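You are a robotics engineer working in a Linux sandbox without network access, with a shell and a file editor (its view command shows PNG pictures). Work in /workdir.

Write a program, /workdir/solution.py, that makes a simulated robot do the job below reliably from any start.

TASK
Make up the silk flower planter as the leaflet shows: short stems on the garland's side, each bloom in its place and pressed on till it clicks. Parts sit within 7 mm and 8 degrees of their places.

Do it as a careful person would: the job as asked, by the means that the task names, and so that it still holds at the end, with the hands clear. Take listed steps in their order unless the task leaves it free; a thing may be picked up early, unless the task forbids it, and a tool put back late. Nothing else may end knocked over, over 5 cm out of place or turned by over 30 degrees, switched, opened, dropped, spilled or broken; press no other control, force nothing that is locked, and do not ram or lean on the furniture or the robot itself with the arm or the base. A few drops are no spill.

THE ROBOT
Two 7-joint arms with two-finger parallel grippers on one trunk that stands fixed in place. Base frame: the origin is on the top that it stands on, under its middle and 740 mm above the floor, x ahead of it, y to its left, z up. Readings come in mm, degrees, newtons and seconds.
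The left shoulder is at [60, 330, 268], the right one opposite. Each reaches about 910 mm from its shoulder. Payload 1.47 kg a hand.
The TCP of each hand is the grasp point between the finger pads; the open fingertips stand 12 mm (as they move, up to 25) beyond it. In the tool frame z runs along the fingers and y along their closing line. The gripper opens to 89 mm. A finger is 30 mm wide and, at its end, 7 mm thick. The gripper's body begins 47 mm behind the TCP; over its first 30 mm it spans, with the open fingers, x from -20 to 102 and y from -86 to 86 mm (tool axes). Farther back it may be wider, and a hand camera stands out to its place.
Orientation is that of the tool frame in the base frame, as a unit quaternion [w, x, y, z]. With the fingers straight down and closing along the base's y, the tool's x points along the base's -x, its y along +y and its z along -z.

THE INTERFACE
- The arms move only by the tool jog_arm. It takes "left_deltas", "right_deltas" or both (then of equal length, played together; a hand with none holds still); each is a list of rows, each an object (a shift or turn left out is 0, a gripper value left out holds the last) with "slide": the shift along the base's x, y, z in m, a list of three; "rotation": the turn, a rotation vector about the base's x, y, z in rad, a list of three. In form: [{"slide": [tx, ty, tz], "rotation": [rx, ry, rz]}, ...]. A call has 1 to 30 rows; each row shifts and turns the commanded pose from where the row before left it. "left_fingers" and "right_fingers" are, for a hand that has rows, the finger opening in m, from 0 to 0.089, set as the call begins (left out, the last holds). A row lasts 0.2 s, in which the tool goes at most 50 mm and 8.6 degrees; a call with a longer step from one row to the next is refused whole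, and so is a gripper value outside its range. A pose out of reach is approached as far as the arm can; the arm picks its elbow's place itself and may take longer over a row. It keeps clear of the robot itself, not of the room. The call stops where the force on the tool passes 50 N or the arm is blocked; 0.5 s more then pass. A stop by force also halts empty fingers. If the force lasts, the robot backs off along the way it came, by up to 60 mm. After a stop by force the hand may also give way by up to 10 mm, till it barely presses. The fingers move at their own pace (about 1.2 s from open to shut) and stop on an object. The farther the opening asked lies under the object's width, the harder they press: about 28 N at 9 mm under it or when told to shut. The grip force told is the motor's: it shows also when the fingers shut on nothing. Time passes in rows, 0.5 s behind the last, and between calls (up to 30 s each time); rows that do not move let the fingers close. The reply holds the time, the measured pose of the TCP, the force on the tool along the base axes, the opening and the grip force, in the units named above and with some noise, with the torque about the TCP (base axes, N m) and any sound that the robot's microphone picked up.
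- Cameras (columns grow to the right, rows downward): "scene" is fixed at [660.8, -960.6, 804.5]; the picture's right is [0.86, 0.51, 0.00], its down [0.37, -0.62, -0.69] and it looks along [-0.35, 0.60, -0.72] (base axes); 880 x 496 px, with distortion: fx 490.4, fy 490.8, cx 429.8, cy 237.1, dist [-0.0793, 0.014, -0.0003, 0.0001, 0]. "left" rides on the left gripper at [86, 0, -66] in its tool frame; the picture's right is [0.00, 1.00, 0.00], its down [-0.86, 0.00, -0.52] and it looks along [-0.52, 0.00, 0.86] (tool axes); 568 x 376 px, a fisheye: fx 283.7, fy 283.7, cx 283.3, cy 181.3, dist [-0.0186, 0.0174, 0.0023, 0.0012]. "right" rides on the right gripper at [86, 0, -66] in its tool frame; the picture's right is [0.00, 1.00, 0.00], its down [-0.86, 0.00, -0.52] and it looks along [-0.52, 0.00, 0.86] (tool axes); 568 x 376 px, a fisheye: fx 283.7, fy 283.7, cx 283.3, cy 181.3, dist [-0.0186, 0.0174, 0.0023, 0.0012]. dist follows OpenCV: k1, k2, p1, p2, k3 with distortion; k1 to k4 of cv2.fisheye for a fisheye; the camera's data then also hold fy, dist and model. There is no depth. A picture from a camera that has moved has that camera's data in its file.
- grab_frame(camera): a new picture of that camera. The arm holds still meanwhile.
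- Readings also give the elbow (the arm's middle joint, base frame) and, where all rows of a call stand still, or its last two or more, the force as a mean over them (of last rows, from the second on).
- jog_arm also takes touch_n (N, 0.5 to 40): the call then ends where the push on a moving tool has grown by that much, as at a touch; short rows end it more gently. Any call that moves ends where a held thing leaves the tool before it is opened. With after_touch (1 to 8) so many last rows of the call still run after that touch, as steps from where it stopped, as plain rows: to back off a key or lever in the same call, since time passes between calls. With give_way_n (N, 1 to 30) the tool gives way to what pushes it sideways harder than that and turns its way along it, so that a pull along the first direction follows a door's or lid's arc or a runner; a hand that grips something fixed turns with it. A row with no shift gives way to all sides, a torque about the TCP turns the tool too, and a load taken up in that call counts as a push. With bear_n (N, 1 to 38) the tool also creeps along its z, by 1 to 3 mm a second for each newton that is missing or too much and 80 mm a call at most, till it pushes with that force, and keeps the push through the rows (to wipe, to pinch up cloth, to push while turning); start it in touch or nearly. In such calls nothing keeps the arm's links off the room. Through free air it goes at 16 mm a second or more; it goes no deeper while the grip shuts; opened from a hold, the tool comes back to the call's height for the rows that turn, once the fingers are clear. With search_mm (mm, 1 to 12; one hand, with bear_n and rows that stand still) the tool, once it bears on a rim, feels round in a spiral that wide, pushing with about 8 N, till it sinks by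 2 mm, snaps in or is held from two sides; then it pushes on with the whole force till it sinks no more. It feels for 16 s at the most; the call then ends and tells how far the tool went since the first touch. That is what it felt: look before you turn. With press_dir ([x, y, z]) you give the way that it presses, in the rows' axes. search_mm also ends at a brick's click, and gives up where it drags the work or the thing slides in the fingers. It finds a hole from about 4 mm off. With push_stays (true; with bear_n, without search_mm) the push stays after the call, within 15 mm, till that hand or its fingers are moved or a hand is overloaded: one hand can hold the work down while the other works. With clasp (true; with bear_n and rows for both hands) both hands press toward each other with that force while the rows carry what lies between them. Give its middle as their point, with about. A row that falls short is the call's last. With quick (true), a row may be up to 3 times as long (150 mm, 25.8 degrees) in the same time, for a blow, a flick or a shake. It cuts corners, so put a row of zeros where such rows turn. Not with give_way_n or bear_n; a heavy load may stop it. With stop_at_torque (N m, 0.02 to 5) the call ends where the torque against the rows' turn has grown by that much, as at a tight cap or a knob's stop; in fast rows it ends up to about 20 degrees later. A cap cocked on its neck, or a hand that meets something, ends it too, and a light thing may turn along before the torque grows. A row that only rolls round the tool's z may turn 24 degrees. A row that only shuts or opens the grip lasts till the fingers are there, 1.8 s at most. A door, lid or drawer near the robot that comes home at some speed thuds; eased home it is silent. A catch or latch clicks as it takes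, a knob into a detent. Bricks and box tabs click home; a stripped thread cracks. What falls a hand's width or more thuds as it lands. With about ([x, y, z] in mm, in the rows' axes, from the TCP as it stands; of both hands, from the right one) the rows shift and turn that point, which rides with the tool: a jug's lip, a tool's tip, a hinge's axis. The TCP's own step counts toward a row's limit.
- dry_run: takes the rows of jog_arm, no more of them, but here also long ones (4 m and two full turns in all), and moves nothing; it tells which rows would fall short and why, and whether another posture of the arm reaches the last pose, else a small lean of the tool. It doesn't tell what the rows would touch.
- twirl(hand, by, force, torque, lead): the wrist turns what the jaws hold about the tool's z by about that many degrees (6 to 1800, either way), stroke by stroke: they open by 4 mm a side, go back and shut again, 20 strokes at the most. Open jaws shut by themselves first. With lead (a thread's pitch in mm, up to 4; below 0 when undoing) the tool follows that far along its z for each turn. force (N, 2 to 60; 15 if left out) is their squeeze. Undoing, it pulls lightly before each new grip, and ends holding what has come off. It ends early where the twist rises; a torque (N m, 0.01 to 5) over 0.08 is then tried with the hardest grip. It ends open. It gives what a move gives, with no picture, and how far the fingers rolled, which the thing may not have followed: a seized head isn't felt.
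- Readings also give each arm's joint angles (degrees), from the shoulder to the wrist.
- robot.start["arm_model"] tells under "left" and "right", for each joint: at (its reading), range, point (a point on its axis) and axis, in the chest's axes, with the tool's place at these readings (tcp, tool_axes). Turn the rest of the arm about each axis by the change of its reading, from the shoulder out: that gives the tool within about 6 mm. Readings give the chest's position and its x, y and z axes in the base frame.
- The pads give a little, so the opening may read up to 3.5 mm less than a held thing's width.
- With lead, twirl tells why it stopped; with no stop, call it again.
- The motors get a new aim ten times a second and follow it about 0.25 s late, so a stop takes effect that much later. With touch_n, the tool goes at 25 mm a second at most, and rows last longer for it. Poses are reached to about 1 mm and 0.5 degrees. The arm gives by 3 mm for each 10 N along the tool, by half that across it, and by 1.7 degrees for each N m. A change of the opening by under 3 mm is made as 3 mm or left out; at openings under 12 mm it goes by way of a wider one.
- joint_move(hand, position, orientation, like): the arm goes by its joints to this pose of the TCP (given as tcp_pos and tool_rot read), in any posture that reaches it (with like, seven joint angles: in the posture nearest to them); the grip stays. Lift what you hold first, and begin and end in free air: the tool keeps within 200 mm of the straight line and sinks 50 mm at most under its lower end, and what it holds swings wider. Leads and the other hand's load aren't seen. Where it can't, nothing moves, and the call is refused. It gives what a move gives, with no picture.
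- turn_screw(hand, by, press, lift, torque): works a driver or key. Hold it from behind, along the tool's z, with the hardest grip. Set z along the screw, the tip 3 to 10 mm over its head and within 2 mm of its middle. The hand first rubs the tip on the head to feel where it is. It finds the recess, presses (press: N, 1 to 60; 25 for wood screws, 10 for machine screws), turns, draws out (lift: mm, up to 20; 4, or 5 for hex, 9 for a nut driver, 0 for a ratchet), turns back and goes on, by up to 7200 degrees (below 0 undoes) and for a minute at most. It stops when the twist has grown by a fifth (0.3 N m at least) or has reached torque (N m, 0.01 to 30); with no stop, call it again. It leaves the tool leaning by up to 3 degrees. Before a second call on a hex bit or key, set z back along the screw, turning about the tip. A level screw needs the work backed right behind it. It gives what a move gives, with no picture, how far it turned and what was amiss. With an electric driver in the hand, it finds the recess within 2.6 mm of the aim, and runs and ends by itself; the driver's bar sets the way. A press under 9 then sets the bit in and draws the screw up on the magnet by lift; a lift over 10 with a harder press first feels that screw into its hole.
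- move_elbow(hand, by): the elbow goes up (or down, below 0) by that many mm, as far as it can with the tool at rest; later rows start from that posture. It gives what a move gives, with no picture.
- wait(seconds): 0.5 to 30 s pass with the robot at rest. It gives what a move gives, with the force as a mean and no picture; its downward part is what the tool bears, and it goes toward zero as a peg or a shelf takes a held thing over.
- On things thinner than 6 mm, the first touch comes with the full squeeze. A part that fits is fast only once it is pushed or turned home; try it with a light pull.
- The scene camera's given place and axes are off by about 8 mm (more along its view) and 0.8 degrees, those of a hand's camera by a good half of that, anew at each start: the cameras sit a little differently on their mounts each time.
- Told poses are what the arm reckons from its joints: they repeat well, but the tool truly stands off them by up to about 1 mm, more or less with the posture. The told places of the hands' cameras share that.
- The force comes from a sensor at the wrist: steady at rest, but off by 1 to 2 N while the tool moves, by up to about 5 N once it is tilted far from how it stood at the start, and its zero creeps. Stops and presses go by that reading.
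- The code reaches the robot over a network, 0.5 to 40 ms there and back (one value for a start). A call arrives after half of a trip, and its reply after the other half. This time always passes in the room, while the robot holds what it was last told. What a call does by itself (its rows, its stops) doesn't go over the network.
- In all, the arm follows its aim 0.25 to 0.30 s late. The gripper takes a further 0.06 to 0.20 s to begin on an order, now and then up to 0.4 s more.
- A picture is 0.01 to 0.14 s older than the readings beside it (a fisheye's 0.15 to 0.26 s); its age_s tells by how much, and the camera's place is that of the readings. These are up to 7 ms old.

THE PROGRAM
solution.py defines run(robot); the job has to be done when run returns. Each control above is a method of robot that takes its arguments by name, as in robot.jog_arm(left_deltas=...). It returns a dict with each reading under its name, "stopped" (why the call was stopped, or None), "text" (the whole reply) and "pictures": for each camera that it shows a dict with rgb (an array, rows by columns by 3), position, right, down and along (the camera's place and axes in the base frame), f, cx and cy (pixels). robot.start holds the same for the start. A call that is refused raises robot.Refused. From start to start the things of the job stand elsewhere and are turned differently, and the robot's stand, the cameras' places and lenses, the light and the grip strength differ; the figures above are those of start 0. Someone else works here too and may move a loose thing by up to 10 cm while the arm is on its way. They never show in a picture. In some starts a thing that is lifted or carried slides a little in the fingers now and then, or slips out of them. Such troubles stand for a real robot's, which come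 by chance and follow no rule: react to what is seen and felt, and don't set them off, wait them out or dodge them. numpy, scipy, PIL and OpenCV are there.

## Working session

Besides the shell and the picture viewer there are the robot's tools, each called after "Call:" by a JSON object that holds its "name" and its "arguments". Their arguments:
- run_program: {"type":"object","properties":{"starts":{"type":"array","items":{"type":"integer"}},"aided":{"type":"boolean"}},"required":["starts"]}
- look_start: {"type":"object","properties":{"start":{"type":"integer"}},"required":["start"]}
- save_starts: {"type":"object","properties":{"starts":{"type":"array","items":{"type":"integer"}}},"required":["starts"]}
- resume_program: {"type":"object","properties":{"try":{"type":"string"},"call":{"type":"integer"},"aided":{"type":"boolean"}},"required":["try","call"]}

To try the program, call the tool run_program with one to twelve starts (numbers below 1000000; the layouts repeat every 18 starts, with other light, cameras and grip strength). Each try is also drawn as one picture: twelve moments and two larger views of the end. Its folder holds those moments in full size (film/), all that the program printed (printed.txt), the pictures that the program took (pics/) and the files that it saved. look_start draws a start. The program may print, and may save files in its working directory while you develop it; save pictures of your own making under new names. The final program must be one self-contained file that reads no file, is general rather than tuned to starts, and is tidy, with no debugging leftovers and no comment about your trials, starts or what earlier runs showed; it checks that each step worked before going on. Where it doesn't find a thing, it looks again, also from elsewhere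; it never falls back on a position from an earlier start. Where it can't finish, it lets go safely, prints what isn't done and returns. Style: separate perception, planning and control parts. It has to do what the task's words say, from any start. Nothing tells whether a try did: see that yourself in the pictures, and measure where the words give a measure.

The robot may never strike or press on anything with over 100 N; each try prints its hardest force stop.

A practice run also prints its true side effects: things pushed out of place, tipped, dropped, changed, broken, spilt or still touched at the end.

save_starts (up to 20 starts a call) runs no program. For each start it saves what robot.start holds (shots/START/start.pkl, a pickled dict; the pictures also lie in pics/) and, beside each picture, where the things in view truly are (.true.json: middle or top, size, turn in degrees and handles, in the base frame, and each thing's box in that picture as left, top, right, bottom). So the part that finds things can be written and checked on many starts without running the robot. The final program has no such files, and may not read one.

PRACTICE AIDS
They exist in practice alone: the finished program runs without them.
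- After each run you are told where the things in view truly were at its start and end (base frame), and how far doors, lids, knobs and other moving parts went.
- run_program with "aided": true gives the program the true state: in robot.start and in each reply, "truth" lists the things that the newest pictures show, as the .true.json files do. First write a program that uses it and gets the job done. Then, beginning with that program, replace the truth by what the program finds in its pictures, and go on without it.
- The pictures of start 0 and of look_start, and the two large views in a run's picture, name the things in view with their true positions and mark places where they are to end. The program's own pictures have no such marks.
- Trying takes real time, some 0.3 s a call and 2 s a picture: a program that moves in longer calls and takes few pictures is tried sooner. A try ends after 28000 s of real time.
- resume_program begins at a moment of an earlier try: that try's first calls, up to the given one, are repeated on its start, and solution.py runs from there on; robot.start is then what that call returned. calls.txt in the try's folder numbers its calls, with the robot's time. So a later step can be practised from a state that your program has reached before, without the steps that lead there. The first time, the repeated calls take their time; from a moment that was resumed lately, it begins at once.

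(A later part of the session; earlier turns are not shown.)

```bash
cd /workdir && cat src/p_grasp.py
```

```text
@dataclass
class Hold:
    """A way to grip: the thing as it then lies in the tool frame, the opening to come with and the one to ask."""
    load: object
    opening: float
    squeeze: float
    cost: float

    def tool_poses(self, thing):
        own = self.load.frames()[0].inverse()
        return [frame * own for frame in thing.frames()]

    def reach_down(self):
        """How much of a stem stands out beyond the fingers, toward its foot."""
        return ((np.array([(x, 0, fingertip(7)) for x in (-FINGER_HALF_WIDTH, FINGER_HALF_WIDTH)]) - self.load.foot)
                @ self.load.axis).min()


def holder_holds(holder, mounting):
    """The holder hangs by the middle of its upper edges, with the tool upright or slanted along it.

    To be mounted, it must be held by its top."""
    families = []
    rolls = [roll for roll in ((0,) if mounting else (0, 90, -90, 180)) if abs(abs(roll) - holder.lean) < 70]
    for roll, slant in itertools.product(rolls, (0, -13, 13, -25, 25)):
        width, height = np.roll(SIZES["holder"][1:], roll // 90)
        axes = turn((0, 1, 0), slant + 180)
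        corner = np.array([-FINGER_HALF_WIDTH * np.sign(axes[0, 2] * abs(slant)), 0, fingertip(width)])
        families.append([])
        for depth, play in itertools.product((24, 13.5), (20, 12)):
            top = Pose(corner * [0.3, 1, 1] + (depth + 0.7 * corner[0] * axes[0, 2]) * axes[:, 2], axes)
            load = Crate("holder", top * Pose(-(height + SIZES["holder"][2]) / 2 * UP)).rolled(roll)
            families[-1].append(Hold(load, width + play, width - 10, abs(slant) + 20 - play + 2.5 * (24 - depth)))
    return families


def stem_holds(stem, mounting):
    """Stems are held in a corner of the pads, under the leaves or else over them. Above 0, the slant turns the foot
    toward the camera. The bite is how far the corner reaches past the stem. A standing stem turns its leaves aside."""
    slants = (45, 55, 36, 65) if mounting else (90, -90, 70, -115, 45, -135)
    bites = (10, 8, 6, 4.5, 3.3) if mounting else (10, 8, 6, 4.5, 3.3, 2.4)
    if stem.kind == "short":
        spans = {52: 0, 108: 70}
    else:
        spans = {76: 0, 64: 8, 90: 12, 103: 25, **({} if mounting else {48: 40, 163: 70})}
    families, pads = [], hand_spheres(8)
    for top, slant in itertools.product(spans, slants):
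        axis, inward = turn((0, 1, 0), slant) @ -UP, np.sign(slant) * turn((0, 1, 0), slant)[:, 0]
        corner = np.array([-FINGER_HALF_WIDTH * np.sign(inward[0] + 1e-9 * slant), 0, fingertip(7)])
        families.append([])
        for bite, opening in itertools.product(bites, (26, 17)):
            along = top - min(bite * abs(axis[2] / axis[0]), 14) if abs(slant) <= 90 else top - 22
            load = Part(stem.kind, corner + bite * inward - along * axis, axis)
            cost = spans[top] + 10 * slants.index(slant) + 200 / bite - 20 + 1.5 * (26 - opening)
            if stem.lean < 45 or clearance([load.leaves()], pads[:, :3], pads[:, 3]).min() > -3.5:
                families[-1].append(Hold(load, opening, 0, cost))
    return [family for family in families if family]


def bloom_holds(bloom, mounting):
    """Blooms are held by their waist near a corner of the pads, with the socket slanted toward the camera. A steep
    hold is less sure, and is for mounting where room is short.

    One that is upside down is best held from far aside, so that it can be laid on its side. One that lies in a corner
    may have to be taken askew, between its face and its socket."""
    families, leans = [], [(slant, 0) for slant in (30, 37, 22, 44, 12)]
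    if bloom.overturned:
        leans = [] if mounting else [(slant, 0) for slant in (-141, 116, -146, 165, 145, -165)]
    elif not mounting:
        leans += [(slant, 0) for slant in (60, -15, 80, -40)]
        askew = [*itertools.product((50, 75, 25, -35), (-25, 25)), *itertools.product((15, 40, -20, 65), (-48, 48)),
                 *itertools.product((25, 0.1, -25), (-60, 60))]
        leans += askew * bool(bloom.lean > 25)
    for number, (slant, skew) in enumerate(leans):
        axis = turn((0, 1, 0), slant) @ turn((1, 0, 0), skew) @ -UP
        least = 5 * min(number, 9) + abs(skew) + 25 * (mounting and slant < 20)
        families.append([])
        for inset, opening in itertools.product((11, 7), (62, 53)):
            point = np.array([(inset - FINGER_HALF_WIDTH) * np.sign(slant), 0, fingertip(BLOOM_WIDTH) - inset])
            cost = least + 3 * (11 - inset) + 1.5 * (62 - opening)
            families[-1].append(Hold(Part(bloom.kind, point - BLOOM_WAIST * axis, axis), opening, 33, cost))
    return families


def holds(thing, mounting):
    """Families of holds that turn the arm alike, the best first."""
    ways = holder_holds if thing.kind == "holder" else stem_holds if thing.is_stem else bloom_holds
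    families = [sorted(family, key=lambda hold: hold.cost) for family in ways(thing, mounting)]
    return sorted(families, key=lambda family: family[0].cost)


@dataclass
class Visit:
    """Straight moves at a thing or its place. The open fingers go between goal and aside; the load goes between
    goal, above and aloft. The posture is that in which the arm begins them."""
    goal: Pose
    aside: Pose
    above: Pose
    aloft: Pose
    cost: float
    posture: np.ndarray = None

    def path(self, picking):
        return [self.aside, self.goal, self.above, self.aloft][::1 if picking else -1]


@dataclass
class Transfer:
    hand: str
    hold: Hold
    thing: object
    place: object
    pick: Visit
    put: Visit
    mounting: bool

    @property
    def grip_cost(self):
        return self.hold.cost + self.pick.cost

    @property
    def cost(self):
        return self.grip_cost + self.put.cost


HOVER = 65.0
LEAST_GAP, TIGHT_GAP, GOOD_GAP, TABLE_GAP = 1.0, 3.0, 12.0, 1.2


def grasp_gaps(room, centres, radii):
    """Like clearance, but foliage counts as a tight fit even some way into it."""
    leaves = clearance([solid for solid in room if isinstance(solid, Foliage)], centres, radii)
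    rest = clearance([solid for solid in room if not isinstance(solid, Foliage)], centres, radii)
    return np.minimum(rest, np.maximum(leaves, TIGHT_GAP + 0.25 * (leaves - TIGHT_GAP)))


def sweep(room, spheres, poses, shifts):
    """For straight ways that begin at the poses, the gap of each sphere at each step."""
    centres = carried(spheres, np.array([pose.R for pose in poses]), np.array([pose.p for pose in poses]))
    return grasp_gaps(room, centres + np.multiply.outer(np.linspace(0, 1, 6), shifts)[:, :, None], spheres[:, 3])


def tightness(gaps):
    """The cost of sweeps; infinite where they come too near."""
    each = gaps.min(0)
    least = each.min(1)
    costs = 1.5 * norm(np.maximum(GOOD_GAP - each, 0)) + 25 * np.maximum(TIGHT_GAP - least, 0)
    return np.where(least > LEAST_GAP, costs, np.inf)


def ways_out(room, spheres, poses, ways):
    """For each pose, the shift along the best of its ways that leads into free air, and its cost."""
    shifts = HOVER * unit([np.broadcast_to(way, (len(poses), 3)) for way in ways])
    sweeps = [sweep(room, spheres, poses, shift) for shift in shifts]
    costs = np.array([tightness(gaps) + 2 * np.maximum(TRAVEL_GAP - gaps[-1].min(1), 0) + 2 * k
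                      for k, gaps in enumerate(sweeps)])
    return shifts[costs.argmin(0), np.arange(len(poses))], costs.min(0)


def free_goals(room, spheres, goals):
    centres = carried(spheres, np.array([goal.R for goal in goals]), np.array([goal.p for goal in goals]))
    above = np.flatnonzero((centres[..., 2] - spheres[:, 3]).min(1) > TABLE_GAP)
    gaps = grasp_gaps(room, centres[above], spheres[:, 3]).min(1)
    return [goals[k] for k in above[gaps > LEAST_GAP]]


def visits(room, hold, thing, rise):
    """The visits at which the gripper stays clear of the room (less the table). The load is free so high above.

    A stem may graze what it lies against."""
    spheres = hand_spheres(hold.opening)
    goals = free_goals(room + KEEP_OUT, spheres, hold.tool_poses(thing))
    if not goals:
        return []
    back, aboves = -np.array([goal.R[:, 2] for goal in goals]), [goal.shifted(rise * UP) for goal in goals]
    if thing.kind in STEM_LENGTH:
        ways = [level(back), level(back) + 0.2 * UP] if thing.lean < 45 else [UP, back + UP]
    elif thing.kind in BLOOMS:
        ways = [back, thing.axis if thing.lean < 60 else UP, level(back) + 0.3 * UP]
    else:
        ways = [[UP - goal.R[2, 1] * goal.R[:, 1] for goal in goals]]
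    asides, open_costs = ways_out(room + KEEP_OUT, spheres, goals, ways)
    load, at_rest = hold.load.spheres(), thing.spheres()
    if thing.kind in STEM_LENGTH:
        load[:, 3] -= np.maximum(TIGHT_GAP - clearance(room, at_rest[:, :3], at_rest[:, 3]), 0)
    loaded = np.vstack([hand_spheres(hold.squeeze + 9), load])
    alofts, load_costs = ways_out(room, loaded, aboves, [UP, back + UP, level(back) + 0.3 * UP])
    costs = open_costs + 0.5 * load_costs
    if thing.kind in STEM_LENGTH and thing.lean > 45:
        costs += 60 * np.abs([goal.R[2, 1] for goal in goals])
    return [Visit(goal, goal.shifted(aside), above, above.shifted(aloft), cost)
            for goal, aside, above, aloft, cost in zip(goals, asides, aboves, alofts, costs) if np.isfinite(cost)]


def best_visit(space, here, options, picking):
    """The visit that the arm can make most easily, with its posture; None if it can make none."""
    if not options:
        return None
    options = sorted(options, key=lambda visit: visit.cost)[::len(options) // 25 + 1]
    index, q, slack = postures(space, [visit.path(picking)[0] for visit in options], max(16, 300 // len(options)), here)
    costs = (np.array([options[k].cost for k in index]) + 0.5 * strain(q) + 0.08 * effort(q, here)
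             + np.maximum(15 - slack, 0))
    for k in np.argsort(costs)[:24]:
        if follow(space, q[k], options[index[k]].path(picking)[1:]) is not None:
            return replace(options[index[k]], cost=costs[k], posture=q[k])
    return None


def sunk(thing):
    """How far a thing has to rise to be out of the planter or a hole, or off a stem's pin."""
    if thing.kind == "holder":
        return max(SIZES["planter"][2] - thing.box.bounds[0][2], 15.0)
    if thing.kind in STEM_LENGTH:
        tops = np.array([SIZES["block"][2], SIZES["holder"][2] + PLANTER_FLOOR]) - thing.foot[2]
        return tops[int(thing.foot[2] > 15)] if thing.lean < 45 else 20.0
    return PIN + 1


def drop_point(hold, place):
    """Where the load is let go. What goes into something goes as far down as the fingers allow, and sinks the rest.
    What is to come to rest on another side is turned far enough to tip the rest of the way."""
    if place.kind in BLOOMS:
        if place.lean < 45 or place.overturned:
            return place
        tipping = turn(np.cross(UP, place.axis), 76 - place.lean)
        return place.placed(Pose().turned(tipping, place.middle).shifted(5.5 * UP))
    if place.kind in STEM_LENGTH and place.lean < 45:
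        return place.placed(Pose(max(HOLE_DEPTH + 3.5 - hold.reach_down(), 0) * UP))
    if place.kind == "holder" and abs(place.pose.R[2] @ hold.load.pose.R[2]) < 0.5:
        corners, along = place.box.corners(), place.pose.R[:, 0]
        return place.placed(Pose().turned(turn(along, 31), corners[np.argmin(corners @ (np.cross(UP, along) + UP))]))
    spheres, floor = hand_spheres(hold.opening), SIZES["planter"][2] if place.kind == "holder" and place.seated else 0.0
    lowest = max((pose.out(spheres[:, :3])[:, 2] - spheres[:, 3]).min() for pose in hold.tool_poses(place))
    return place.placed(Pose(max(floor + 2.5 - lowest, 0.5) * UP))


def put_visits(room, hold, place):
    drop = drop_point(hold, place)
    return visits(room, hold, drop, sunk(drop) + 14)


def wary(visit, misses):
    """The visit, at a higher cost if grips like its own have failed."""
    alike = sum(np.all(np.array(visit.goal.gap(miss)) < (7, 20)) for miss in misses)
    return replace(visit, cost=visit.cost + 45 * alike)


def plan_transfer(space, here, room, thing, place, mounting, misses):
    """The best way for this arm to take the thing to the place; None if there is none."""
    best = None
    for family in holds(thing, mounting):
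        if best and family[0].cost > best.cost - 25:
            break
        options = []
        for hold in family:
            if len(options) == 3:
                break
            picks = [wary(visit, misses) for visit in visits(room, hold, thing, sunk(thing) + 14)]
            puts = put_visits(room, hold, place) if picks else []
            if puts:
                options.append((hold.cost + min(v.cost for v in picks) + min(v.cost for v in puts), hold, picks, puts))
        for _, hold, picks, puts in sorted(options, key=lambda option: option[0])[:2]:
            pick = best_visit(space.opened(hold.opening), here, picks, picking=True)
            put = pick and best_visit(space.opened(hold.opening), pick.posture, puts, picking=False)
            if put:
                plan = Transfer(space.arm.hand, hold, thing, place, pick, put, mounting)
                best = min(best or plan, plan, key=lambda plan: plan.cost)
                break
    return best


@dataclass
class Entry:
    """The holder leaning into the planter by one corner, which lies toward its end and its side."""
    goal: Pose
    corner: np.ndarray
    end: np.ndarray
    side: np.ndarray
    DIP, PLAY, STANDOFF = 7.0, 2.0, 5.0

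    def leans(self):
        """Corner down, long edge down, and level."""
        roll = turn(np.cross(UP, self.side), 12)
        return turn(np.cross(UP, self.end), 4) @ roll, roll, np.eye(3)

    def first_offset(self):
        return (SIZES["planter"][2] - self.corner[2] - self.DIP) * UP - self.STANDOFF * (self.end + self.side)

    def pose(self, lean, offset):
        return self.goal.turned(lean, self.corner).shifted(offset)


def best_entry(space, here, goal, holder):
    """The corner that leaves the gripper most room; the goal is the tool's pose at which the holder is let go."""
    options = []
    for signs in itertools.product((1, -1), repeat=2):
        corner = holder.pose.out(np.array([*signs, 0]) * SIZES["holder"] / 2)
        entry = Entry(goal, corner, *(sign * axis for sign, axis in zip(signs, holder.pose.R.T)))
        pose = entry.pose(entry.leans()[0], entry.first_offset())
        path = follow(space, here, [pose])
        if path is not None:
            options.append((space.tool_gap(pose.p[None], pose.R[None])[0] - 0.1 * strain(path[-1])[0], entry))
    if not options:
        raise Misfit("the arm can't lean the holder into the planter")
    return max(options, key=lambda option: option[0])[1]


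def covering(thing, parts):
    """The stems that lie across a thing."""
    if thing.kind == "holder":
        return [part for part in parts if thing.box.distance(part.probes() - 12 * UP).min() < 0]
    line = thing.at(np.linspace(0, thing.length, 40)) if thing.is_stem else thing.middle[None]
    above = []
    for stem in parts:
        if stem is not thing and stem.is_stem:
            points = stem.at(np.linspace(0, stem.length, 60))
            over = (cdist(level(line), level(points)) < (5 if thing.is_stem else 18)) & (points[:, 2] > line[:, 2:] + 2)
            above += [stem] * bool(over.any())
    return above


def resting_leans(thing):
    """How a thing may be set down, the best first: an overturned one is righted in steps, or else moved as it is."""
    if thing.kind == "holder":
        return [90 * (thing.lean > 135)]
    if thing.is_stem:
        return [90]
    return [ON_ITS_SIDE, UPSIDE_DOWN] if thing.overturned else [UPRIGHT] + [ON_ITS_SIDE] * bool(thing.lean > 25)


def resting_ways(kind, lean, spot, outward):
    """The ways in which a thing can rest at a spot, each with its cost for an arm that comes along this bearing."""
    ways = []
    for yaw in range(-180, 180, 45):
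        if kind == "holder":
            crate = Crate(kind, upright(spot, outward + yaw)).rolled(lean)
            ways.append((RANDOM.uniform(0, 20), crate.placed(Pose(-crate.box.bounds[0][2] * UP))))
        elif kind in STEM_LENGTH:
            axis = unit(heading(outward + 180 + yaw) + 18 / (STEM_LENGTH[kind] - 42) * UP)
            stem = Part(kind, spot - level(axis) * STEM_LENGTH[kind] / 2 + 3 * UP, axis)
            ways.append((0.2 * max(abs(yaw) - 60, 0), stem))
        elif lean == ON_ITS_SIDE or not yaw:
            axis = turn(heading(outward + 90 + yaw), lean) @ UP
            bloom = Part(kind, spot + BLOOM_RESTS[lean] * UP - BLOOM_WAIST * axis, axis)
            ways.append((RANDOM.uniform(0, 20) + 0.1 * abs(yaw), bloom))
    return ways


def resting_places(scene, thing, shoulder):
    """Places on bare table at which a thing could be set down, the handiest for an arm first."""
    spots = scene.table.points(45.0).reshape(-1, 3)
    handy = (np.abs(norm(spots - level(shoulder)) - 440) < 230) & (spots[:, 0] > 100)
    spots = spots[scene.table.holds(spots, 110) & handy]
    room, places = scene.room([thing]) + scene.fixtures, []
    spots = spots[clearance(room, spots + 15 * UP, 0.0) > 40]
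    costs = (0.1 * np.abs(norm(spots - level(shoulder)) - 470) + 0.08 * norm(spots - thing.middle)
             - 0.3 * clearance(room, spots + 15 * UP, 70.0))
    for lean, count in zip(resting_leans(thing), (8, 4)):
        options = [(cost + more, place) for cost, spot in zip(costs, spots)
                   for more, place in resting_ways(thing.kind, lean, spot, bearing(spot - shoulder))]
        chosen = []
        for _, place in sorted(options, key=lambda option: option[0]):
            spheres = place.spheres()
            if (clearance(room, spheres[:, :3], spheres[:, 3]).min() > 28
                    and all(norm(place.middle - seen.middle) > 40 for seen in chosen)):
                bare, pale = votes(shown(scene.views, level(spheres[:, :3]), scene.walls()), TABLE, PALE)
                chosen += [place] * bool((bare > pale).mean() > 0.9)
                if len(chosen) == count:
                    break
        places += chosen
    return places


class Planner:
    """Chooses the arm, the thing and the way. The stations map each hand, the likelier first, to its space and joints;
    the misses are the tool poses of grips that have failed."""
    EASY, HARD = 85.0, 150.0

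    def __init__(self, scene, stations, misses):
        self.scene, self.stations, self.misses = scene, stations, misses

    def transfer(self, hand, thing, place, mounting, without=()):
        room = self.scene.room([thing, *without])
        space, here = self.stations[hand]
        if norm([thing.middle, place.middle] - space.arm.shoulder).max() > 950:
            return None
        return plan_transfer(space.among(room + [TABLE_TOP]), here, room, thing, place, mounting, self.misses)

    def direct(self, things, place, without=()):
        """The best way to bring one of the things to the place. A change of arms counts against it."""
        best, least = None, np.inf
        for number, hand in enumerate(self.stations):
            for thing in things if least > self.EASY + 40 * number else []:
                plan = self.transfer(hand, thing, place, True, without)
                if plan and plan.cost + 35 * number < least:
                    best, least = plan, plan.cost + 35 * number
                if least < self.EASY:
                    break
        return best

    def aside(self, thing, place=None):
        """A way to set a thing down where it is free, and from where it can be brought to the place, if given.

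        Spots that are handy for the nearer arm are tried first, then those for the other."""
        shoulders = sorted((space.arm.shoulder for space, _ in self.stations.values()),
                           key=lambda shoulder: norm(shoulder - (place or thing).middle))
        spots = (spot for shoulder in shoulders for spot in resting_places(self.scene, thing, shoulder))
        for spot in spots if self.can_take(thing) else []:
            plans = [plan for hand in self.stations if (plan := self.transfer(hand, thing, spot, False))]
            onward = plans and place and self.direct([spot], place, [thing])
            if plans and (not place or onward and onward.grip_cost < self.EASY):
                return min(plans, key=lambda plan: plan.cost)
        return None

    def can_take(self, thing, without=()):
        room = self.scene.room([thing, *without])
        for family in holds(thing, False):
            options = [visit for hold in family[-3:] for visit in visits(room, hold, thing, sunk(thing) + 14)]
            if any(best_visit(space.among(room + [TABLE_TOP]), here, options, picking=True)
                   for space, here in self.stations.values()):
                return True
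        return False

    def blockers(self, thing):
        """The parts that keep a thing from being taken, the worst first."""
        gaps = {part: cdist(part.probes(), thing.probes()).min() for part in self.scene.loose if part is not thing}
        near = [part for part in sorted(gaps, key=gaps.get)[:3] if gaps[part] < 120]
        if self.can_take(thing) or not self.can_take(thing, near):
            return []
        return sorted(near, key=lambda part: not self.can_take(thing, [part]))

    def next_move(self, kind, place):
        """A transfer to the place or else one that prepares it: of a part to a handier spot, or out of the way.

        None if there is none."""
        loose = self.scene.loose
        needed = [solid for solid in place.solids() if not isinstance(solid, Foliage)]
        for part in loose:
            if min(solid.distance(part.probes()).min() for solid in needed) < 4:
                return part.kind == kind and self.direct([part], place) or self.aside(part)
        things = [self.scene.holder] if kind == "holder" else [part for part in loose if part.kind == kind]
        free = [thing for thing in things if not covering(thing, loose)]
        plan = self.direct(free, place)
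        if plan and (plan.cost < self.HARD or plan.grip_cost < self.EASY):
            return plan
        for thing in free:
            detour = self.aside(thing, place)
            if detour and (not plan or detour.pick.cost < plan.pick.cost - 15):
                return detour
        if plan:
            return plan
        hindering = [part for thing in things for part in covering(thing, loose) or self.blockers(thing) + [thing]]
        hindering += [upper for part in hindering for upper in covering(part, loose)] + things
        for part in sorted(dict.fromkeys(hindering), key=lambda part: len(covering(part, loose))):
            detour = self.aside(part)
            if detour:
                return detour
        return None
```

```bash
cd /workdir && cat src/m_world.py && cat runs/060_start165/printed.txt | tail -50 && ls runs/060_start165 && ls runs/060_start165/pics | wc -l
```

```text
class Unexplored:
    """All that might stand on the table before it has been looked at. Nothing tall stands at the arms' feet."""

    def __init__(self, table, feet):
        self.column = Box(table.frame, (*table.low - 40, -2000), (*table.high + 40, 2000))
        self.feet = level(feet)
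        self.bounds = np.array([-2000, -2000, 0]), np.array([2000, 2000, 275])

    def distance(self, points):
        top = np.interp(cdist(level(points), self.feet).min(1), (170, 260), (150, 275))
        return np.maximum(points[:, 2] - top, self.column.distance(points))


TABLE_TOP = Box(Pose(), (-2000, -2000, -300), (2000, 2000, 0))
CAMERA_POLE = [Turned((-12, 0, 0), UP, [(0, 52), (105, 52), (150, 30), (640, 30), (650, 100), (950, 100)]),
               Turned((-12, 0, 100), (-0.215, 0, 1), [(0, 22), (900, 22)]),
               Box(Pose(), (-115, -28, 85), (48, 28, 115))]
POLE_SPHERES = np.vstack([beads((-12, 0, 10, 62), (-12, 0, 100, 58)), beads((-20, 0, 140, 32), (-184, 0, 900, 36)),
                          beads((-100, 0, 100, 32), (25, 0, 100, 32))])
# No arm reaches round the back of the pole.
DIVIDE = Box(Pose(), (-1000, -1, 0), (-12, 1, 1300))
# The cameras don't look this high, and a shelf may hang there.
OVERHEAD = Box(Pose(), (-2000, -2000, 1030), (2000, 2000, 2000))
# Where the controller lets no gripper go: round the arms' feet and the foot of the camera's pole.
KEEP_OUT = [Balls(np.vstack([beads((77, y, 53, 73), (77, y, 74, 73)),
                             beads((55, y, 56, 73), (55, y, 200, 73), spacing=0.4)]))
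            for y in (-330, 330)] + [Balls(np.array([(-12, 0, 35, 68)]))]
GRIPPER_RIM = np.flatnonzero(np.abs(hand_spheres(0)[:, 3] - 4) > 3)


def carried(spheres, R, t):
    """Centres of these spheres for each of many turns and shifts."""
    return spheres[:, :3] @ R.transpose(0, 2, 1) + t[:, None]


class Arm(Kinematics):
    """An arm's joints together with its shape. It doesn't lean far back, nor straighten its elbow or wrist."""
    LEAST = (-180, -72, -180, 33, -180, 6, -180)

    def __init__(self, hand, model, chest):
        super().__init__(model, chest)
        side = 1 if hand == "right" else -1
        self.hand, self.low = hand, np.maximum(self.low, self.LEAST)
        self.shape = [spheres * [1, side, 1, 1] + [*self.shoulder, 0] for spheres in LINK_SPHERES]
        self.link_of = np.concatenate([[k] * len(spheres) for k, spheres in enumerate(self.shape)])
        self.link_radii = np.concatenate([spheres[:, 3] for spheres in self.shape])
        self.flange = np.array([[*(level(self.shoulder) + 45 * heading(yaw)), 28] for yaw in range(0, 360, 30)])

    def link_centres(self, R, t):
        return np.concatenate([carried(spheres, R[:, k], t[:, k]) for k, spheres in enumerate(self.shape)], 1)

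    def solids(self, q, tool_spheres, berth=0.0):
        """The arm at rest as an obstacle, from its foot out; beyond the shoulder it is thicker by the berth."""
        centres = self.link_centres(*self.links(q))[0]
        links = np.column_stack([centres, self.link_radii + berth * np.minimum(self.link_of / 2, 1)])
        tool = placed_spheres(tool_spheres, self.pose(q)) + [0, 0, 0, berth]
        return [Balls(links[self.link_of < 2]), Balls(links[(self.link_of >= 2) & (self.link_of < 5)]),
                Balls(links[self.link_of >= 5]), Balls(tool)]


class Space:
    """Where one arm may go, with its gripper and load as given, among the solids of the room and of the other arm."""
    LINK_GAP, ROBOT_GAP, SELF_GAP, JOINT_GAP = 22.0, 22.0, 6.0, 7.0

    def __init__(self, arm, tool_spheres, room, other_arm):
        self.arm, self.tool_spheres, self.room = arm, tool_spheres, room
        self.shunned = [*CAMERA_POLE, DIVIDE, OVERHEAD, *other_arm]
        self.low, self.high = arm.low + self.JOINT_GAP, arm.high - self.JOINT_GAP

    def _but(self, **changes):
        space = copy.copy(self)
        vars(space).update(changes)
        return space

    def among(self, room):
        return self._but(room=room)

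    def opened(self, opening):
        return self._but(tool_spheres=hand_spheres(opening))

    def including(self, q):
        """With the joints' ranges widened to take in this posture, so that the arm can leave it."""
        return self._but(low=np.minimum(self.low, q - 1), high=np.maximum(self.high, q + 1))

    def tool_gap(self, p, R):
        """The gap between the room and the gripper with its load, for many poses."""
        return clearance(self.room, carried(self.tool_spheres, R, p), self.tool_spheres[:, 3]).min(1)

    def arm_slack(self, q):
        """What is left of the safety gaps that concern the links and the robot itself."""
        arm = self.arm
        R, t = arm.links(q)
        p, tool_R = arm.tool_poses(R, t)
        links, radii = arm.link_centres(R, t), arm.link_radii
        moving = arm.link_of >= 2
        coarse = self.tool_spheres[(self.tool_spheres[:, 3] > 7.5) | (np.arange(len(self.tool_spheres)) % 4 == 0)]
        tool, rim = carried(coarse, tool_R, p), self.tool_spheres[GRIPPER_RIM]
        slack = [clearance(self.room, links[:, moving], radii[moving]).min(1) - self.LINK_GAP,
                 clearance(self.shunned, links[:, moving], radii[moving]).min(1) - self.ROBOT_GAP,
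                 clearance(self.shunned, tool, coarse[:, 3]).min(1) - self.ROBOT_GAP + 10,
                 clearance(KEEP_OUT, carried(rim, tool_R, p), rim[:, 3]).min(1) - 4,
                 3 * np.minimum(q - self.low, self.high - q).min(1)]
        for near, far, far_radii, gap in (
                (arm.link_of <= 3, tool, coarse[:, 3], self.ROBOT_GAP),
                (arm.link_of == 4, tool, coarse[:, 3], self.SELF_GAP),
                (arm.link_of == 5, tool[:, coarse[:, 2] > -140], coarse[coarse[:, 2] > -140, 3], self.SELF_GAP),
                (arm.link_of <= 2, links[:, arm.link_of >= 5], radii[arm.link_of >= 5], self.SELF_GAP + 8),
                (arm.link_of <= 1, links[:, arm.link_of == 4], radii[arm.link_of == 4], self.SELF_GAP + 8)):
            a = links[:, near]
            square = (a * a).sum(-1)[:, :, None] + (far * far).sum(-1)[:, None] - 2 * a @ far.transpose(0, 2, 1)
            slack.append((np.sqrt(np.maximum(square, 0)) - radii[near, None] - far_radii).min((1, 2)) - gap)
        return np.min(slack, 0)

    def slack(self, q, gap):
        """Above 0 where the postures are free, with this gap round the gripper."""
        q = np.atleast_2d(q)
        return np.minimum(self.arm_slack(q), self.tool_gap(*self.arm.tool_poses(*self.arm.links(q))) - gap)


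Trouble: the yellow bloom is no longer where it was seen.
Trouble: no way is found to bring the yellow bloom to its place.
Trouble: no way is found to bring the yellow bloom to its place.
Trouble: no way is found to bring the yellow bloom to its place.
Trouble: no way is found to bring the yellow bloom to its place.
Trouble: no way is found to bring the yellow bloom to its place.
Trouble: no way is found to bring the yellow bloom to its place.
Trouble: no way is found to bring the yellow bloom to its place.
Trouble: no way is found to bring the yellow bloom to its place.
Trouble: no way is found to bring the yellow bloom to its place.
Trouble: no way is found to bring the yellow bloom to its place.
Trouble: no way is found to bring the yellow bloom to its place.
Trouble: no way is found to bring the yellow bloom to its place.
Trouble: no way is found to bring the yellow bloom to its place.
Trouble: no way is found to bring the yellow bloom to its place.
Not done: yellow.
calls.txt
film
film.png
pics
printed.txt
solution.py
538
```

```bash
cd /workdir && cat src/s_job.py
```

```text
SAFE_HEIGHT, SURVEY_HEIGHT = 313.0, 425.0
HEXAGONS = np.vstack([np.zeros(3), heading(np.array([0, 180, 60, 240, 120, 300])),
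                      1.73 * heading(np.array([30, 210, 330, 150, 90, 270])), 2 * heading(np.array([0, 180]))])


class Job:
    """The leaflet's steps. One hand works while the other waits; after any trouble the table is looked over anew."""
    MOST_TROUBLES, MOST_MOVES = 14, 60

    def __init__(self, robot):
        self.rig = Rig(robot)
        self.scene = self.hand = self.plan = self.hold = None
        self.surveyed, self.way_back, self.misses = False, [], []
        self.calibrated, self.refined = set(), set()
        self.setbacks = Trouble, robot.Refused, ValueError, LookupError

    # ---- The whole job

    def run(self):
        troubles, in_doubt = 0, True
        for _ in range(self.MOST_MOVES):
            try:
                if in_doubt:
                    self.recover()
                    self.survey()
                    self.put_loads_aside()
                    in_doubt = False
                if self.scene.open_steps():
                    self.advance()
                else:
                    self.check_result()
                    break
            except self.setbacks as trouble:
                print(f"Trouble: {trouble}.")
                in_doubt, troubles = True, troubles + (5 if isinstance(trouble, Bump) else 1)
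                if troubles > self.MOST_TROUBLES:
                    break
        self.finish()

    def advance(self):
        """Do the next thing that the leaflet asks for, or prepare it."""
        scene, step = self.scene, self.scene.open_steps()[0]
        if scene.seated and not scene.garland_known:
            return self.find_garland()
        for hole, _ in scene.mounted:
            if hole in scene.unchecked:
                return self.check_stem(hole)
        if scene.seated and not scene.mounted:
            for hand in (other(self.hand), self.hand):
                self.refine_camera(hand)
        hole, plan = self.choose(step)
        plan = self.pick(plan)
        if plan and plan.mounting:
            self.put_home(plan, hole)
        elif plan:
            self.set_down([plan.place])

    def choose(self, step):
        """The hole to work toward, the farthest first, and the transfer to make for it."""
        places = {hole: self.scene.place(hole, kind) for hole, kind in step.items()}
        shoulder = self.rig.arms[self.nearest_hand()].shoulder
        for hole in sorted(places, key=lambda hole: -norm(places[hole].middle - shoulder)):
            plan = self.planner().next_move(step[hole], places[hole])
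            if plan:
                return hole, plan
        if self.scene.unseen():
            raise Trouble("not found: " + ", ".join(self.scene.unseen()))
        raise Trouble(f"no way is found to bring {name(places[hole])} to its place")

    def check_result(self):
        """Look the finished planter over from both ends of its front."""
        self.use(self.nearest_hand())
        middle = self.scene.holder.pose.out((0, 0, 150))
        views = self.inspect(middle, 270, 45, bearing(self.scene.holder.pose.R[:, 1]))
        for key in self.scene.mounted:
            if presence(self.scene.standing(*key), views, self.scene.walls()) < 0:
                raise Trouble(f"{name(self.scene.mounted[key])} is not at hole {key[0]}")

    def finish(self):
        self.surveyed = bool(self.scene and self.scene.crates)
        try:
            self.recover()
            self.put_loads_aside()
            if self.hand:
                self.park(self.hand)
        except self.setbacks as trouble:
            print(f"The hand stays where it is: {trouble}.")
        steps = self.scene.open_steps() if self.scene else STEPS
        undone = ", ".join(kind for step in steps for kind in step.values())
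        print(f"Not done: {undone}." if undone else "The planter is made up.")

    def recover(self):
        """Open fingers that have lost their load, and draw back into free air."""
        rig = self.rig
        for hand, load in rig.held().items():
            if not rig.grips(hand, load.kind):
                rig.loads[hand] = None
                rig.fingers(hand, self.hold.opening)
        while self.way_back:
            rig.feel(self.hand, self.way_back.pop(), 15.0)

    def put_loads_aside(self):
        for hand in self.rig.held():
            self.use(hand)
            self.check_load(self.rig.photo(hand))
            self.set_down(resting_places(self.scene, self.plan.thing, self.rig.arms[hand].shoulder))

    # ---- Arms

    def room(self):
        if self.surveyed:
            return self.scene.room() + [TABLE_TOP]
        return [*self.scene.table.wall(), TABLE_TOP, Unexplored(self.scene.table, self.rig.shoulders)]

    def space(self):
        return self.rig.space(self.hand, self.room())

    def nearest_hand(self):
        table = self.scene.table
        planter = self.scene.crates.get("planter")
        work = planter.middle if planter else table.frame.out([*(table.low + table.high) / 2, 0])
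        return min(HANDS, key=lambda hand: norm(self.rig.arms[hand].shoulder - work))

    def planner(self):
        """A planner that counts on the working arm making way for the other."""
        rig, stations = self.rig, {}
        for hand in (self.nearest_hand(), other(self.nearest_hand())):
            rest = rig.solids(other(hand))[:None if hand == self.hand else 1]
            stations[hand] = Space(rig.arms[hand], hand_spheres(50), [], rest), rig.joints(hand)
        return Planner(self.scene, stations, self.misses)

    def park(self, hand):
        table, space = self.scene.table, self.rig.space(hand, self.room())
        middle = table.frame.into(self.rig.arms[self.nearest_hand()].shoulder)[0]
        work = Box(table.frame, (middle - 420, table.low[1] + 140, 0), (middle + 420, table.high[1] - 150, 600))
        self.rig.travel(space, parking(space, self.rig.joints(hand), work))

    def use(self, hand):
        if hand != self.hand:
            self.hand = hand
            self.park(other(hand))

    # ---- Looking

    def go_to_any(self, space, poses, costs, near=None, through=None):
        """Go to the handiest pose that the arm can get to, in a posture like the one given. False if to none.

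        The way there may lead through another space."""
        here = self.rig.joints(space.arm.hand) if near is None else near
        for _ in range(3):
            found = poses and best_posture(space, here, poses, costs)
            if not found:
                break
            try:
                self.rig.travel(through or space, found[1])
                return True
            except NoWay:
                costs = costs + [300 * (norm(pose.p - poses[found[0]].p) < 90) for pose in poses]
        return False

    def look_at(self, target, distance, slant, bearings, near=None, line=np.zeros(3)):
        """Close pictures of a point, one for each yaw and side of it that the hand can get to."""
        views = []
        for yaw, side in bearings:
            poses, costs = viewpoints(target, distance, slant, yaw, side, views, self.scene.room(), line)
            if self.go_to_any(self.space(), poses, costs, near):
                views.append(self.rig.photo(self.hand))
        return views

    def inspect(self, target, distance, slant, yaw, near=None, line=np.zeros(3)):
        """Close pictures of a point from either side of a yaw."""
        views = self.look_at(target, distance, slant, [(yaw, -1), (yaw, 1)], near, line)
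        if not views:
            raise Trouble("no free place is found to look from")
        return views

    def look_round(self, target, distance, yaw):
        return self.look_at(target, distance, 20, [(yaw + turned, 0) for turned in (0, 120, 240)])

    def survey(self):
        """Look the table over from above, with more pictures and with the other hand while something is missing."""
        rig = self.rig
        overview = rig.photo("scene")
        if self.scene is None:
            feet = [Turned(level(shoulder), UP, [(0, 75), (300, 75)]) for shoulder in rig.shoulders]
            self.scene = Scene(find_table(overview), CAMERA_POLE + feet)
        scene = self.scene
        held = list(rig.held().values())
        height = SURVEY_HEIGHT + 70 * len(held)
        self.surveyed, views = False, []
        for hand in HANDS:
            self.rise(hand, height + 15)
        coverage = Coverage(spots_to_survey(overview, scene.table, rig.shoulders), height)
        near = self.nearest_hand()
        for hand, most in ((near, 9), (other(near), 4), (near, 6), (other(near), 5)):
            self.use(hand)
            views += self.sweep(coverage, most)
            if not self.calibrated:
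                views += self.calibrate(find_crate("holder", views, scene.table, least=0.5), views, 330)
            elif hand not in self.calibrated:
                self.compare(views)
            scene.table = measure_table(scene.table, views)
            trusted = [rig.cameras[known] for known in self.calibrated]
            scene.take_stock([view for view in views if view.camera in trusted])
            if not scene.unseen(held):
                break
            coverage.wanted += 1
        if {"holder", "planter"} & set(scene.unseen(held)):
            raise Trouble("not found: " + ", ".join(scene.unseen(held)))
        self.surveyed = True

    def rise(self, hand, height):
        """Bring an arm up from among the things that are known, to over whatever else may stand on the table."""
        rig, scene = self.rig, self.scene
        room = (scene.room() if scene.crates else scene.table.wall()) + [TABLE_TOP]
        known = rig.space(hand, room).including(rig.joints(hand))
        blind, pose = known.among(self.room()), rig.pose(hand)
        lack = SAFE_HEIGHT - (pose.out(known.tool_spheres[:, :3])[:, 2] - known.tool_spheres[:, 3]).min()
        if 0 < lack < 60 and follow(known, rig.joints(hand), [pose.shifted(lack * UP)]) is not None:
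            rig.glide(hand, pose.shifted(lack * UP))
        here = rig.joints(hand)
        if blind.slack(here, TRAVEL_GAP)[0] < min(known.slack(here, TRAVEL_GAP)[0], 0) - 3:
            poses = [looking(level(pose.p) + shift + height * UP, 0, 25, yaw)
                     for yaw in range(0, 360, 45) for shift in 90 * HEXAGONS[:13]]
            self.go_to_any(blind, poses, np.zeros(len(poses)), through=known)

    def sweep(self, coverage, most):
        rig, hand = self.rig, self.hand
        if not rig.loads[hand]:
            rig.fingers(hand, WIDE_OPEN)
        views = [rig.photo(hand)]
        coverage.add(views[0])
        while len(views) <= most and self.go_to_any(self.space(), *coverage.viewpoints(views[0])):
            views.append(rig.photo(hand))
            coverage.add(views[-1])
        for view in views:
            view.renew()
        return views

    def calibrate(self, holder, views, distance):
        """Learn how the hand's camera sits from pictures of the holder's holes; returns the pictures taken for it."""
        if holder is None:
            return []
        camera, former = self.rig.cameras[self.hand], self.rig.cameras[self.hand].correction
        close = self.look_round(holder.pose.out((0, 0, SIZES["holder"][2])), distance, bearing(holder.pose.R[:, 1]))
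        own = [view for view in views + close if view.camera is camera]
        for reach in (18, 5):
            holder, count = fit_holes(holder, own, [camera], reach)
        if count >= 8 and camera.plausible:
            self.calibrated.add(self.hand)
        else:
            camera.correct(former)
        return close

    def compare(self, views):
        """Learn how the hand's camera sits from its pictures of things that the other camera has placed."""
        camera = self.rig.cameras[self.hand]
        own = [view for view in views if view.camera is camera]
        things = [thing for thing in self.scene.things() if thing.kind != "leaflet"]
        if own and fit_camera(own, things) > 150 and camera.plausible:
            self.calibrated.add(self.hand)
        else:
            camera.correct(np.zeros(6))

    def refine_camera(self, hand):
        """Calibrate from close by, once, if that hand can get there."""
        holder = self.scene.holder
        in_reach = norm(level(holder.middle - self.rig.arms[hand].shoulder)) < 820
        if hand not in self.refined and holder.lean < 3 and in_reach:
            self.use(hand)
            self.scene.confirm(self.calibrate(holder, self.scene.views, 210), holder.middle)
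            self.refined.add(hand)

    def find_garland(self):
        self.use(self.nearest_hand())
        planter, views = self.scene.crates["planter"], []
        shoulder = self.rig.arms[self.hand].shoulder
        for side, along in itertools.product((1, -1), (0, 1)):
            inward = planter.pose.R[:, 1] * np.sign(planter.pose.R[:, 1] @ (planter.middle - shoulder)) * side
            views += self.look_at(planter.middle - 38 * inward, 210, 52, [(bearing(inward), along)])
            self.scene.confirm(views[-1:], planter.middle)
            self.scene.turn_to_garland(views)
            if self.scene.garland_known:
                return
        raise Trouble("the garland is not seen on either side")

    # ---- Picking

    def pick(self, plan):
        """Look closely at the thing, plan anew, and take it up. Returns the plan that is followed, if one is left."""
        rig, scene, hand = self.rig, self.scene, plan.hand
        self.refine_camera(hand)
        self.use(hand)
        if hand not in self.calibrated:
            self.compare(self.look_round(plan.thing.middle, 300, yaw_of(plan.pick.goal)))
        thing = self.study(plan.thing, plan.pick)
        plan = self.planner().transfer(hand, thing, plan.place, plan.mounting)
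        if plan is None:
            return None
        self.plan, self.hold, visit = plan, plan.hold, plan.pick
        self.misses.append(visit.goal)
        rig.fingers(hand, self.hold.opening)
        rig.travel(self.space(), visit.posture)
        view = rig.photo(hand)
        scene.confirm([view], thing.middle)
        if thing.kind == "holder" and pushed_along(thing, view):
            raise Trouble("the holder has been moved along itself")
        self.way_back = [visit.aside]
        self.grip(visit.goal, thing)
        rig.loads[hand] = thing.placed(rig.pose(hand).inverse())
        scene.remove(thing)
        self.way_back = [visit.aloft, visit.above]
        self.withdraw()
        if not rig.grips(hand, thing.kind):
            raise Trouble(f"{name(thing)} did not come along")
        self.misses.pop()
        return plan

    def study(self, thing, visit):
        """The thing as it shows from the side on which it is to be taken and, if it lies askew, from others."""
        scene, is_stem = self.scene, thing.kind in STEM_LENGTH
        slant = 20 if thing.kind == "holder" else 28 if is_stem and thing.lean > 45 else 55
        line = thing.axis if is_stem else np.zeros(3)
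        views = self.inspect(thing.middle, 200, slant, yaw_of(visit.goal), visit.posture, line)
        if thing.kind == "holder" and thing.lean > 3:
            sides = [(bearing(thing.pose.R[:, 0]) + side, 0) for side in (90, -90)]
            views += self.look_at(thing.middle, 230, 45, sides)
        scene.confirm(views, thing.middle)
        thing = scene.restudy(thing, views if len(views) > 1 else views + scene.views)
        if thing.kind in BLOOMS and 20 < thing.lean < 160:
            thing = scene.restudy(thing, views + self.inspect(thing.middle, 200, 55, bearing(thing.axis)))
        return thing

    def grip(self, goal, thing):
        rig, hand = self.rig, self.hand
        short = rig.feel(hand, goal, 5.0, creep=8)
        if short > 3.5 or rig.pose(hand).gap(goal)[0] > 4.5:
            raise Trouble(f"the fingers came to a stop {short:.0f} mm short of {name(thing)}")
        if rig.state["stopped"]:
            rig.shift(hand, 1.5 * UP)
        width = rig.fingers(hand, self.hold.squeeze)
        if not rig.grips(hand, thing.kind):
            rig.fingers(hand, self.hold.opening)
            raise Trouble(f"the fingers closed to {width:.0f} mm on {name(thing)}")

    def withdraw(self):
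        while self.way_back:
            self.rig.glide(self.hand, self.way_back.pop(), touch=12.0)

    # ---- Putting

    def put_home(self, plan, hole):
        """Mount the load. One that doesn't go home is set down at once, to be taken afresh."""
        try:
            if plan.thing.kind == "holder":
                self.seat_holder(plan)
            elif plan.thing.is_stem:
                self.plant_stem(plan, hole)
            else:
                self.press_bloom(plan, hole)
        except Misfit:
            self.recover()
            self.put_loads_aside()
            raise

    def check_load(self, view):
        """Take in how the load lies in the fingers now."""
        rig, hand = self.rig, self.hand
        if not rig.grips(hand, rig.loads[hand].kind):
            raise Trouble(f"{name(rig.loads[hand])} is no longer in the hand")
        rig.loads[hand] = study_load(rig.loads[hand], view) or rig.loads[hand]
        self.hold = replace(self.hold, load=rig.loads[hand])

    def approach(self, places, planned=None):
        """Carry the load to just above the first of the places that the arm can reach; returns that and the visit.

        A visit that was planned will do if no better one is found and the load lies as it was meant to."""
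        rig, hand = self.rig, self.hand
        for place in places:
            space = self.space()
            visit = best_visit(space, rig.joints(hand), put_visits(self.scene.room(), self.hold, place), picking=False)
            if visit is None and planned and self.aim(planned, place).gap(planned.goal)[0] < 3:
                visit = planned
            if visit:
                rig.travel(space, visit.posture)
                self.way_back = [visit.aloft]
                rig.glide(hand, visit.above)
                return place, visit
        raise Misfit(f"{name(rig.loads[hand])} can't be brought to its place as it is held")

    def bring(self, places, planned=None):
        """Approach a place and check the load and the things round it. Returns the place, the visit and the picture."""
        place, visit = self.approach(places, planned)
        view = self.rig.photo(self.hand)
        self.check_load(view)
        self.scene.confirm([view], place.middle)
        return place, visit, view

    def aim(self, visit, place):
        """The tool pose, like the visit's, at which the load as it lies now is let go at the place."""
        held = self.rig.loads[self.hand].placed(visit.goal)
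        goal = held.motion_to(drop_point(self.hold, place)) * visit.goal
        distance, angle = goal.gap(visit.goal)
        if distance > 14 or angle > 10:
            raise Misfit(f"{name(place)} has shifted in the hand")
        return goal

    def let_go(self, visit):
        rig, hand = self.rig, self.hand
        rig.fingers(hand, self.hold.opening)
        rig.loads[hand] = None
        self.way_back = [rig.pose(hand).shifted(visit.aside.p - visit.goal.p)]
        self.withdraw()

    def probe(self, goal, depth, spacing, touch, edge=np.zeros(3)):
        """Lower the load past a rim that lies so far above the goal. Where it meets the rim, try beside, last of all
        far toward an edge that it might pass by; where it catches just below, push a little harder.

        Returns the goal as far aside as it went in."""
        rig, hand = self.rig, self.hand
        offsets = spacing * HEXAGONS @ turn(UP, yaw_of(goal)).T
        for offset in sorted(offsets, key=lambda offset: offset @ edge > 1.1 * spacing):
            aim = goal.shifted(offset)
            rig.glide(hand, aim.shifted((depth + 4) * UP))
            short = rig.feel(hand, aim.shifted((depth - 7) * UP), touch, creep=11)
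            if 2.5 <= short < 5:
                short = rig.feel(hand, aim.shifted((depth - 7) * UP), 2 * touch, creep=5)
            if short < 2.5:
                return aim
            rig.shift(hand, (aim.p[2] + depth + 4 - rig.pose(hand).p[2]) * UP)
        raise Misfit(f"{name(rig.loads[hand])} does not go in")

    def sink(self, goal, touch, leeway):
        """Lower the load to the goal or till it bears, which must be within the leeway."""
        short = self.rig.feel(self.hand, goal, touch, creep=8)
        if short > leeway:
            raise Misfit(f"{name(self.rig.loads[self.hand])} sticks {short:.0f} mm above its place")

    def seat_holder(self, plan):
        scene, planter = self.scene, self.scene.crates["planter"]
        views = self.inspect(planter.middle + 26 * UP, 250, 25, yaw_of(plan.put.goal), near=plan.put.posture)
        scene.confirm(views, planter.middle)
        self.check_load(views[-1])
        scene.add(fit_rim(planter, views))
        place, visit, _ = self.bring([scene.place(None, "holder")], plan.put)
        self.sink(self.enter_planter(self.aim(visit, place), drop_point(self.hold, place)), 8.0, 12.0)
        scene.add(planter_round(self.rig.held()[self.hand]))
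        scene.add(scene.place(None, "holder"))
        self.let_go(visit)

    def enter_planter(self, goal, holder):
        """Dip a corner of the holder in, bring it up against the end wall and then the side wall, and level it.

        Returns the goal as far aside as the walls turned out to be."""
        rig, hand = self.rig, self.hand
        space = rig.space(hand, self.room(), hand_spheres(rig.opening(hand)))
        entry = best_entry(space, rig.joints(hand), goal, holder)
        leans, offset, stroke = entry.leans(), entry.first_offset(), entry.STANDOFF + entry.PLAY + 2.5
        rig.glide(hand, entry.pose(leans[0], offset + (entry.DIP + 6) * UP))
        self.sink(entry.pose(leans[0], offset), 4.0, 2.5)
        for wall, lean, then in zip((entry.end, entry.side), leans, leans[1:]):
            short = rig.feel(hand, entry.pose(lean, offset + stroke * wall), 4.0, creep=stroke)
            offset = offset + (stroke - short + entry.DIP * (lean @ UP) @ wall - entry.PLAY) * wall
            rig.glide(hand, entry.pose(then, offset))
        return goal.shifted(level(offset))

    def plant_stem(self, plan, hole):
        scene, kind = self.scene, plan.thing.kind
        top = scene.holder.pose.out(HOLES[hole])
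        views = self.inspect(top, 200, 28, yaw_of(plan.put.goal), near=plan.put.posture)
        scene.confirm(views, top)
        self.check_load(views[-1])
        scene.restudy_holder(views)
        place, visit, _ = self.bring([scene.place(hole, kind)], plan.put)
        goal, depth = self.aim(visit, place), sunk(drop_point(self.hold, place))
        edge = scene.holder.pose.R[:, 1] * np.sign(HOLES[hole, 1])
        scene.unchecked.add(hole)
        self.sink(self.probe(goal, depth, 3.5, 3.5, edge), 4.0, max(depth - 14, 3))
        scene.mount(hole, place)
        self.let_go(visit)

    def check_stem(self, hole):
        """See whether a stem has sunk to the bottom of its hole."""
        place = self.scene.place(hole, stem_for(hole))
        views = self.inspect(place.at(place.length - 45), 190, 60, yaw_of(self.rig.pose(self.hand)))
        self.scene.check_hole(hole, views)

    def press_bloom(self, plan, hole):
        rig, scene, hand, kind = self.rig, self.scene, self.hand, plan.thing.kind
        tip = scene.standing(hole, stem_for(hole)).tip
        views = self.inspect(tip - 15 * UP, 170, 58, yaw_of(plan.put.goal), near=plan.put.posture)
        scene.confirm(views, tip)
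        self.check_load(views[-1])
        scene.restudy_stem(hole, views)
        _, visit, view = self.bring([scene.place(hole, kind)], plan.put)
        scene.restudy_stem(hole, views + [view.bare()] * 3)
        place = scene.place(hole, kind)
        idle = rig.force(hand)
        self.press(self.probe(self.aim(visit, place), sunk(place), 2.5, 3.0), idle)
        scene.mount(hole, place)
        self.let_go(visit)

    def press(self, goal, idle):
        """Push the bloom straight down, bit by bit, till it clicks; then take the push off."""
        rig, hand = self.rig, self.hand
        start = asked = rig.pose(hand).p
        try:
            while not rig.heard("snap"):
                here = rig.pose(hand).p
                if norm(rig.force(hand) - idle) > 42 or here[2] < goal.p[2] - 9:
                    raise Misfit(f"{name(rig.loads[hand])} does not click")
                step = 0.7 * level(start - here) - 1.2 * UP
                rig.shift(hand, step)
                asked = asked + step
        finally:
            if not rig.state["stopped"]:
                rig.shift(hand, rig.pose(hand).p - asked)

    def set_down(self, places):
        """Put the load on the table, in a way that suits how it lies in the fingers or else how it was taken.

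        One that meets the table early, as it lies askew, is pressed level."""
        try:
            place, visit, _ = self.bring(places)
            goal = self.aim(visit, place)
        except Misfit:
            self.withdraw()
            self.hold = self.plan.hold
            place, visit = self.approach(places)
            goal = visit.goal
        if self.rig.feel(self.hand, goal.shifted(-UP), 3.5, creep=8) > 8:
            self.rig.feel(self.hand, goal.shifted(-UP), 8.0, creep=8)
        self.scene.add(place)
        self.let_go(visit)


def yaw_of(tool):
    """The way that the hand's camera faces, seen from above."""
    return bearing(tool.R[:, 1]) - 90


def run(robot):
    Job(robot).run()
```

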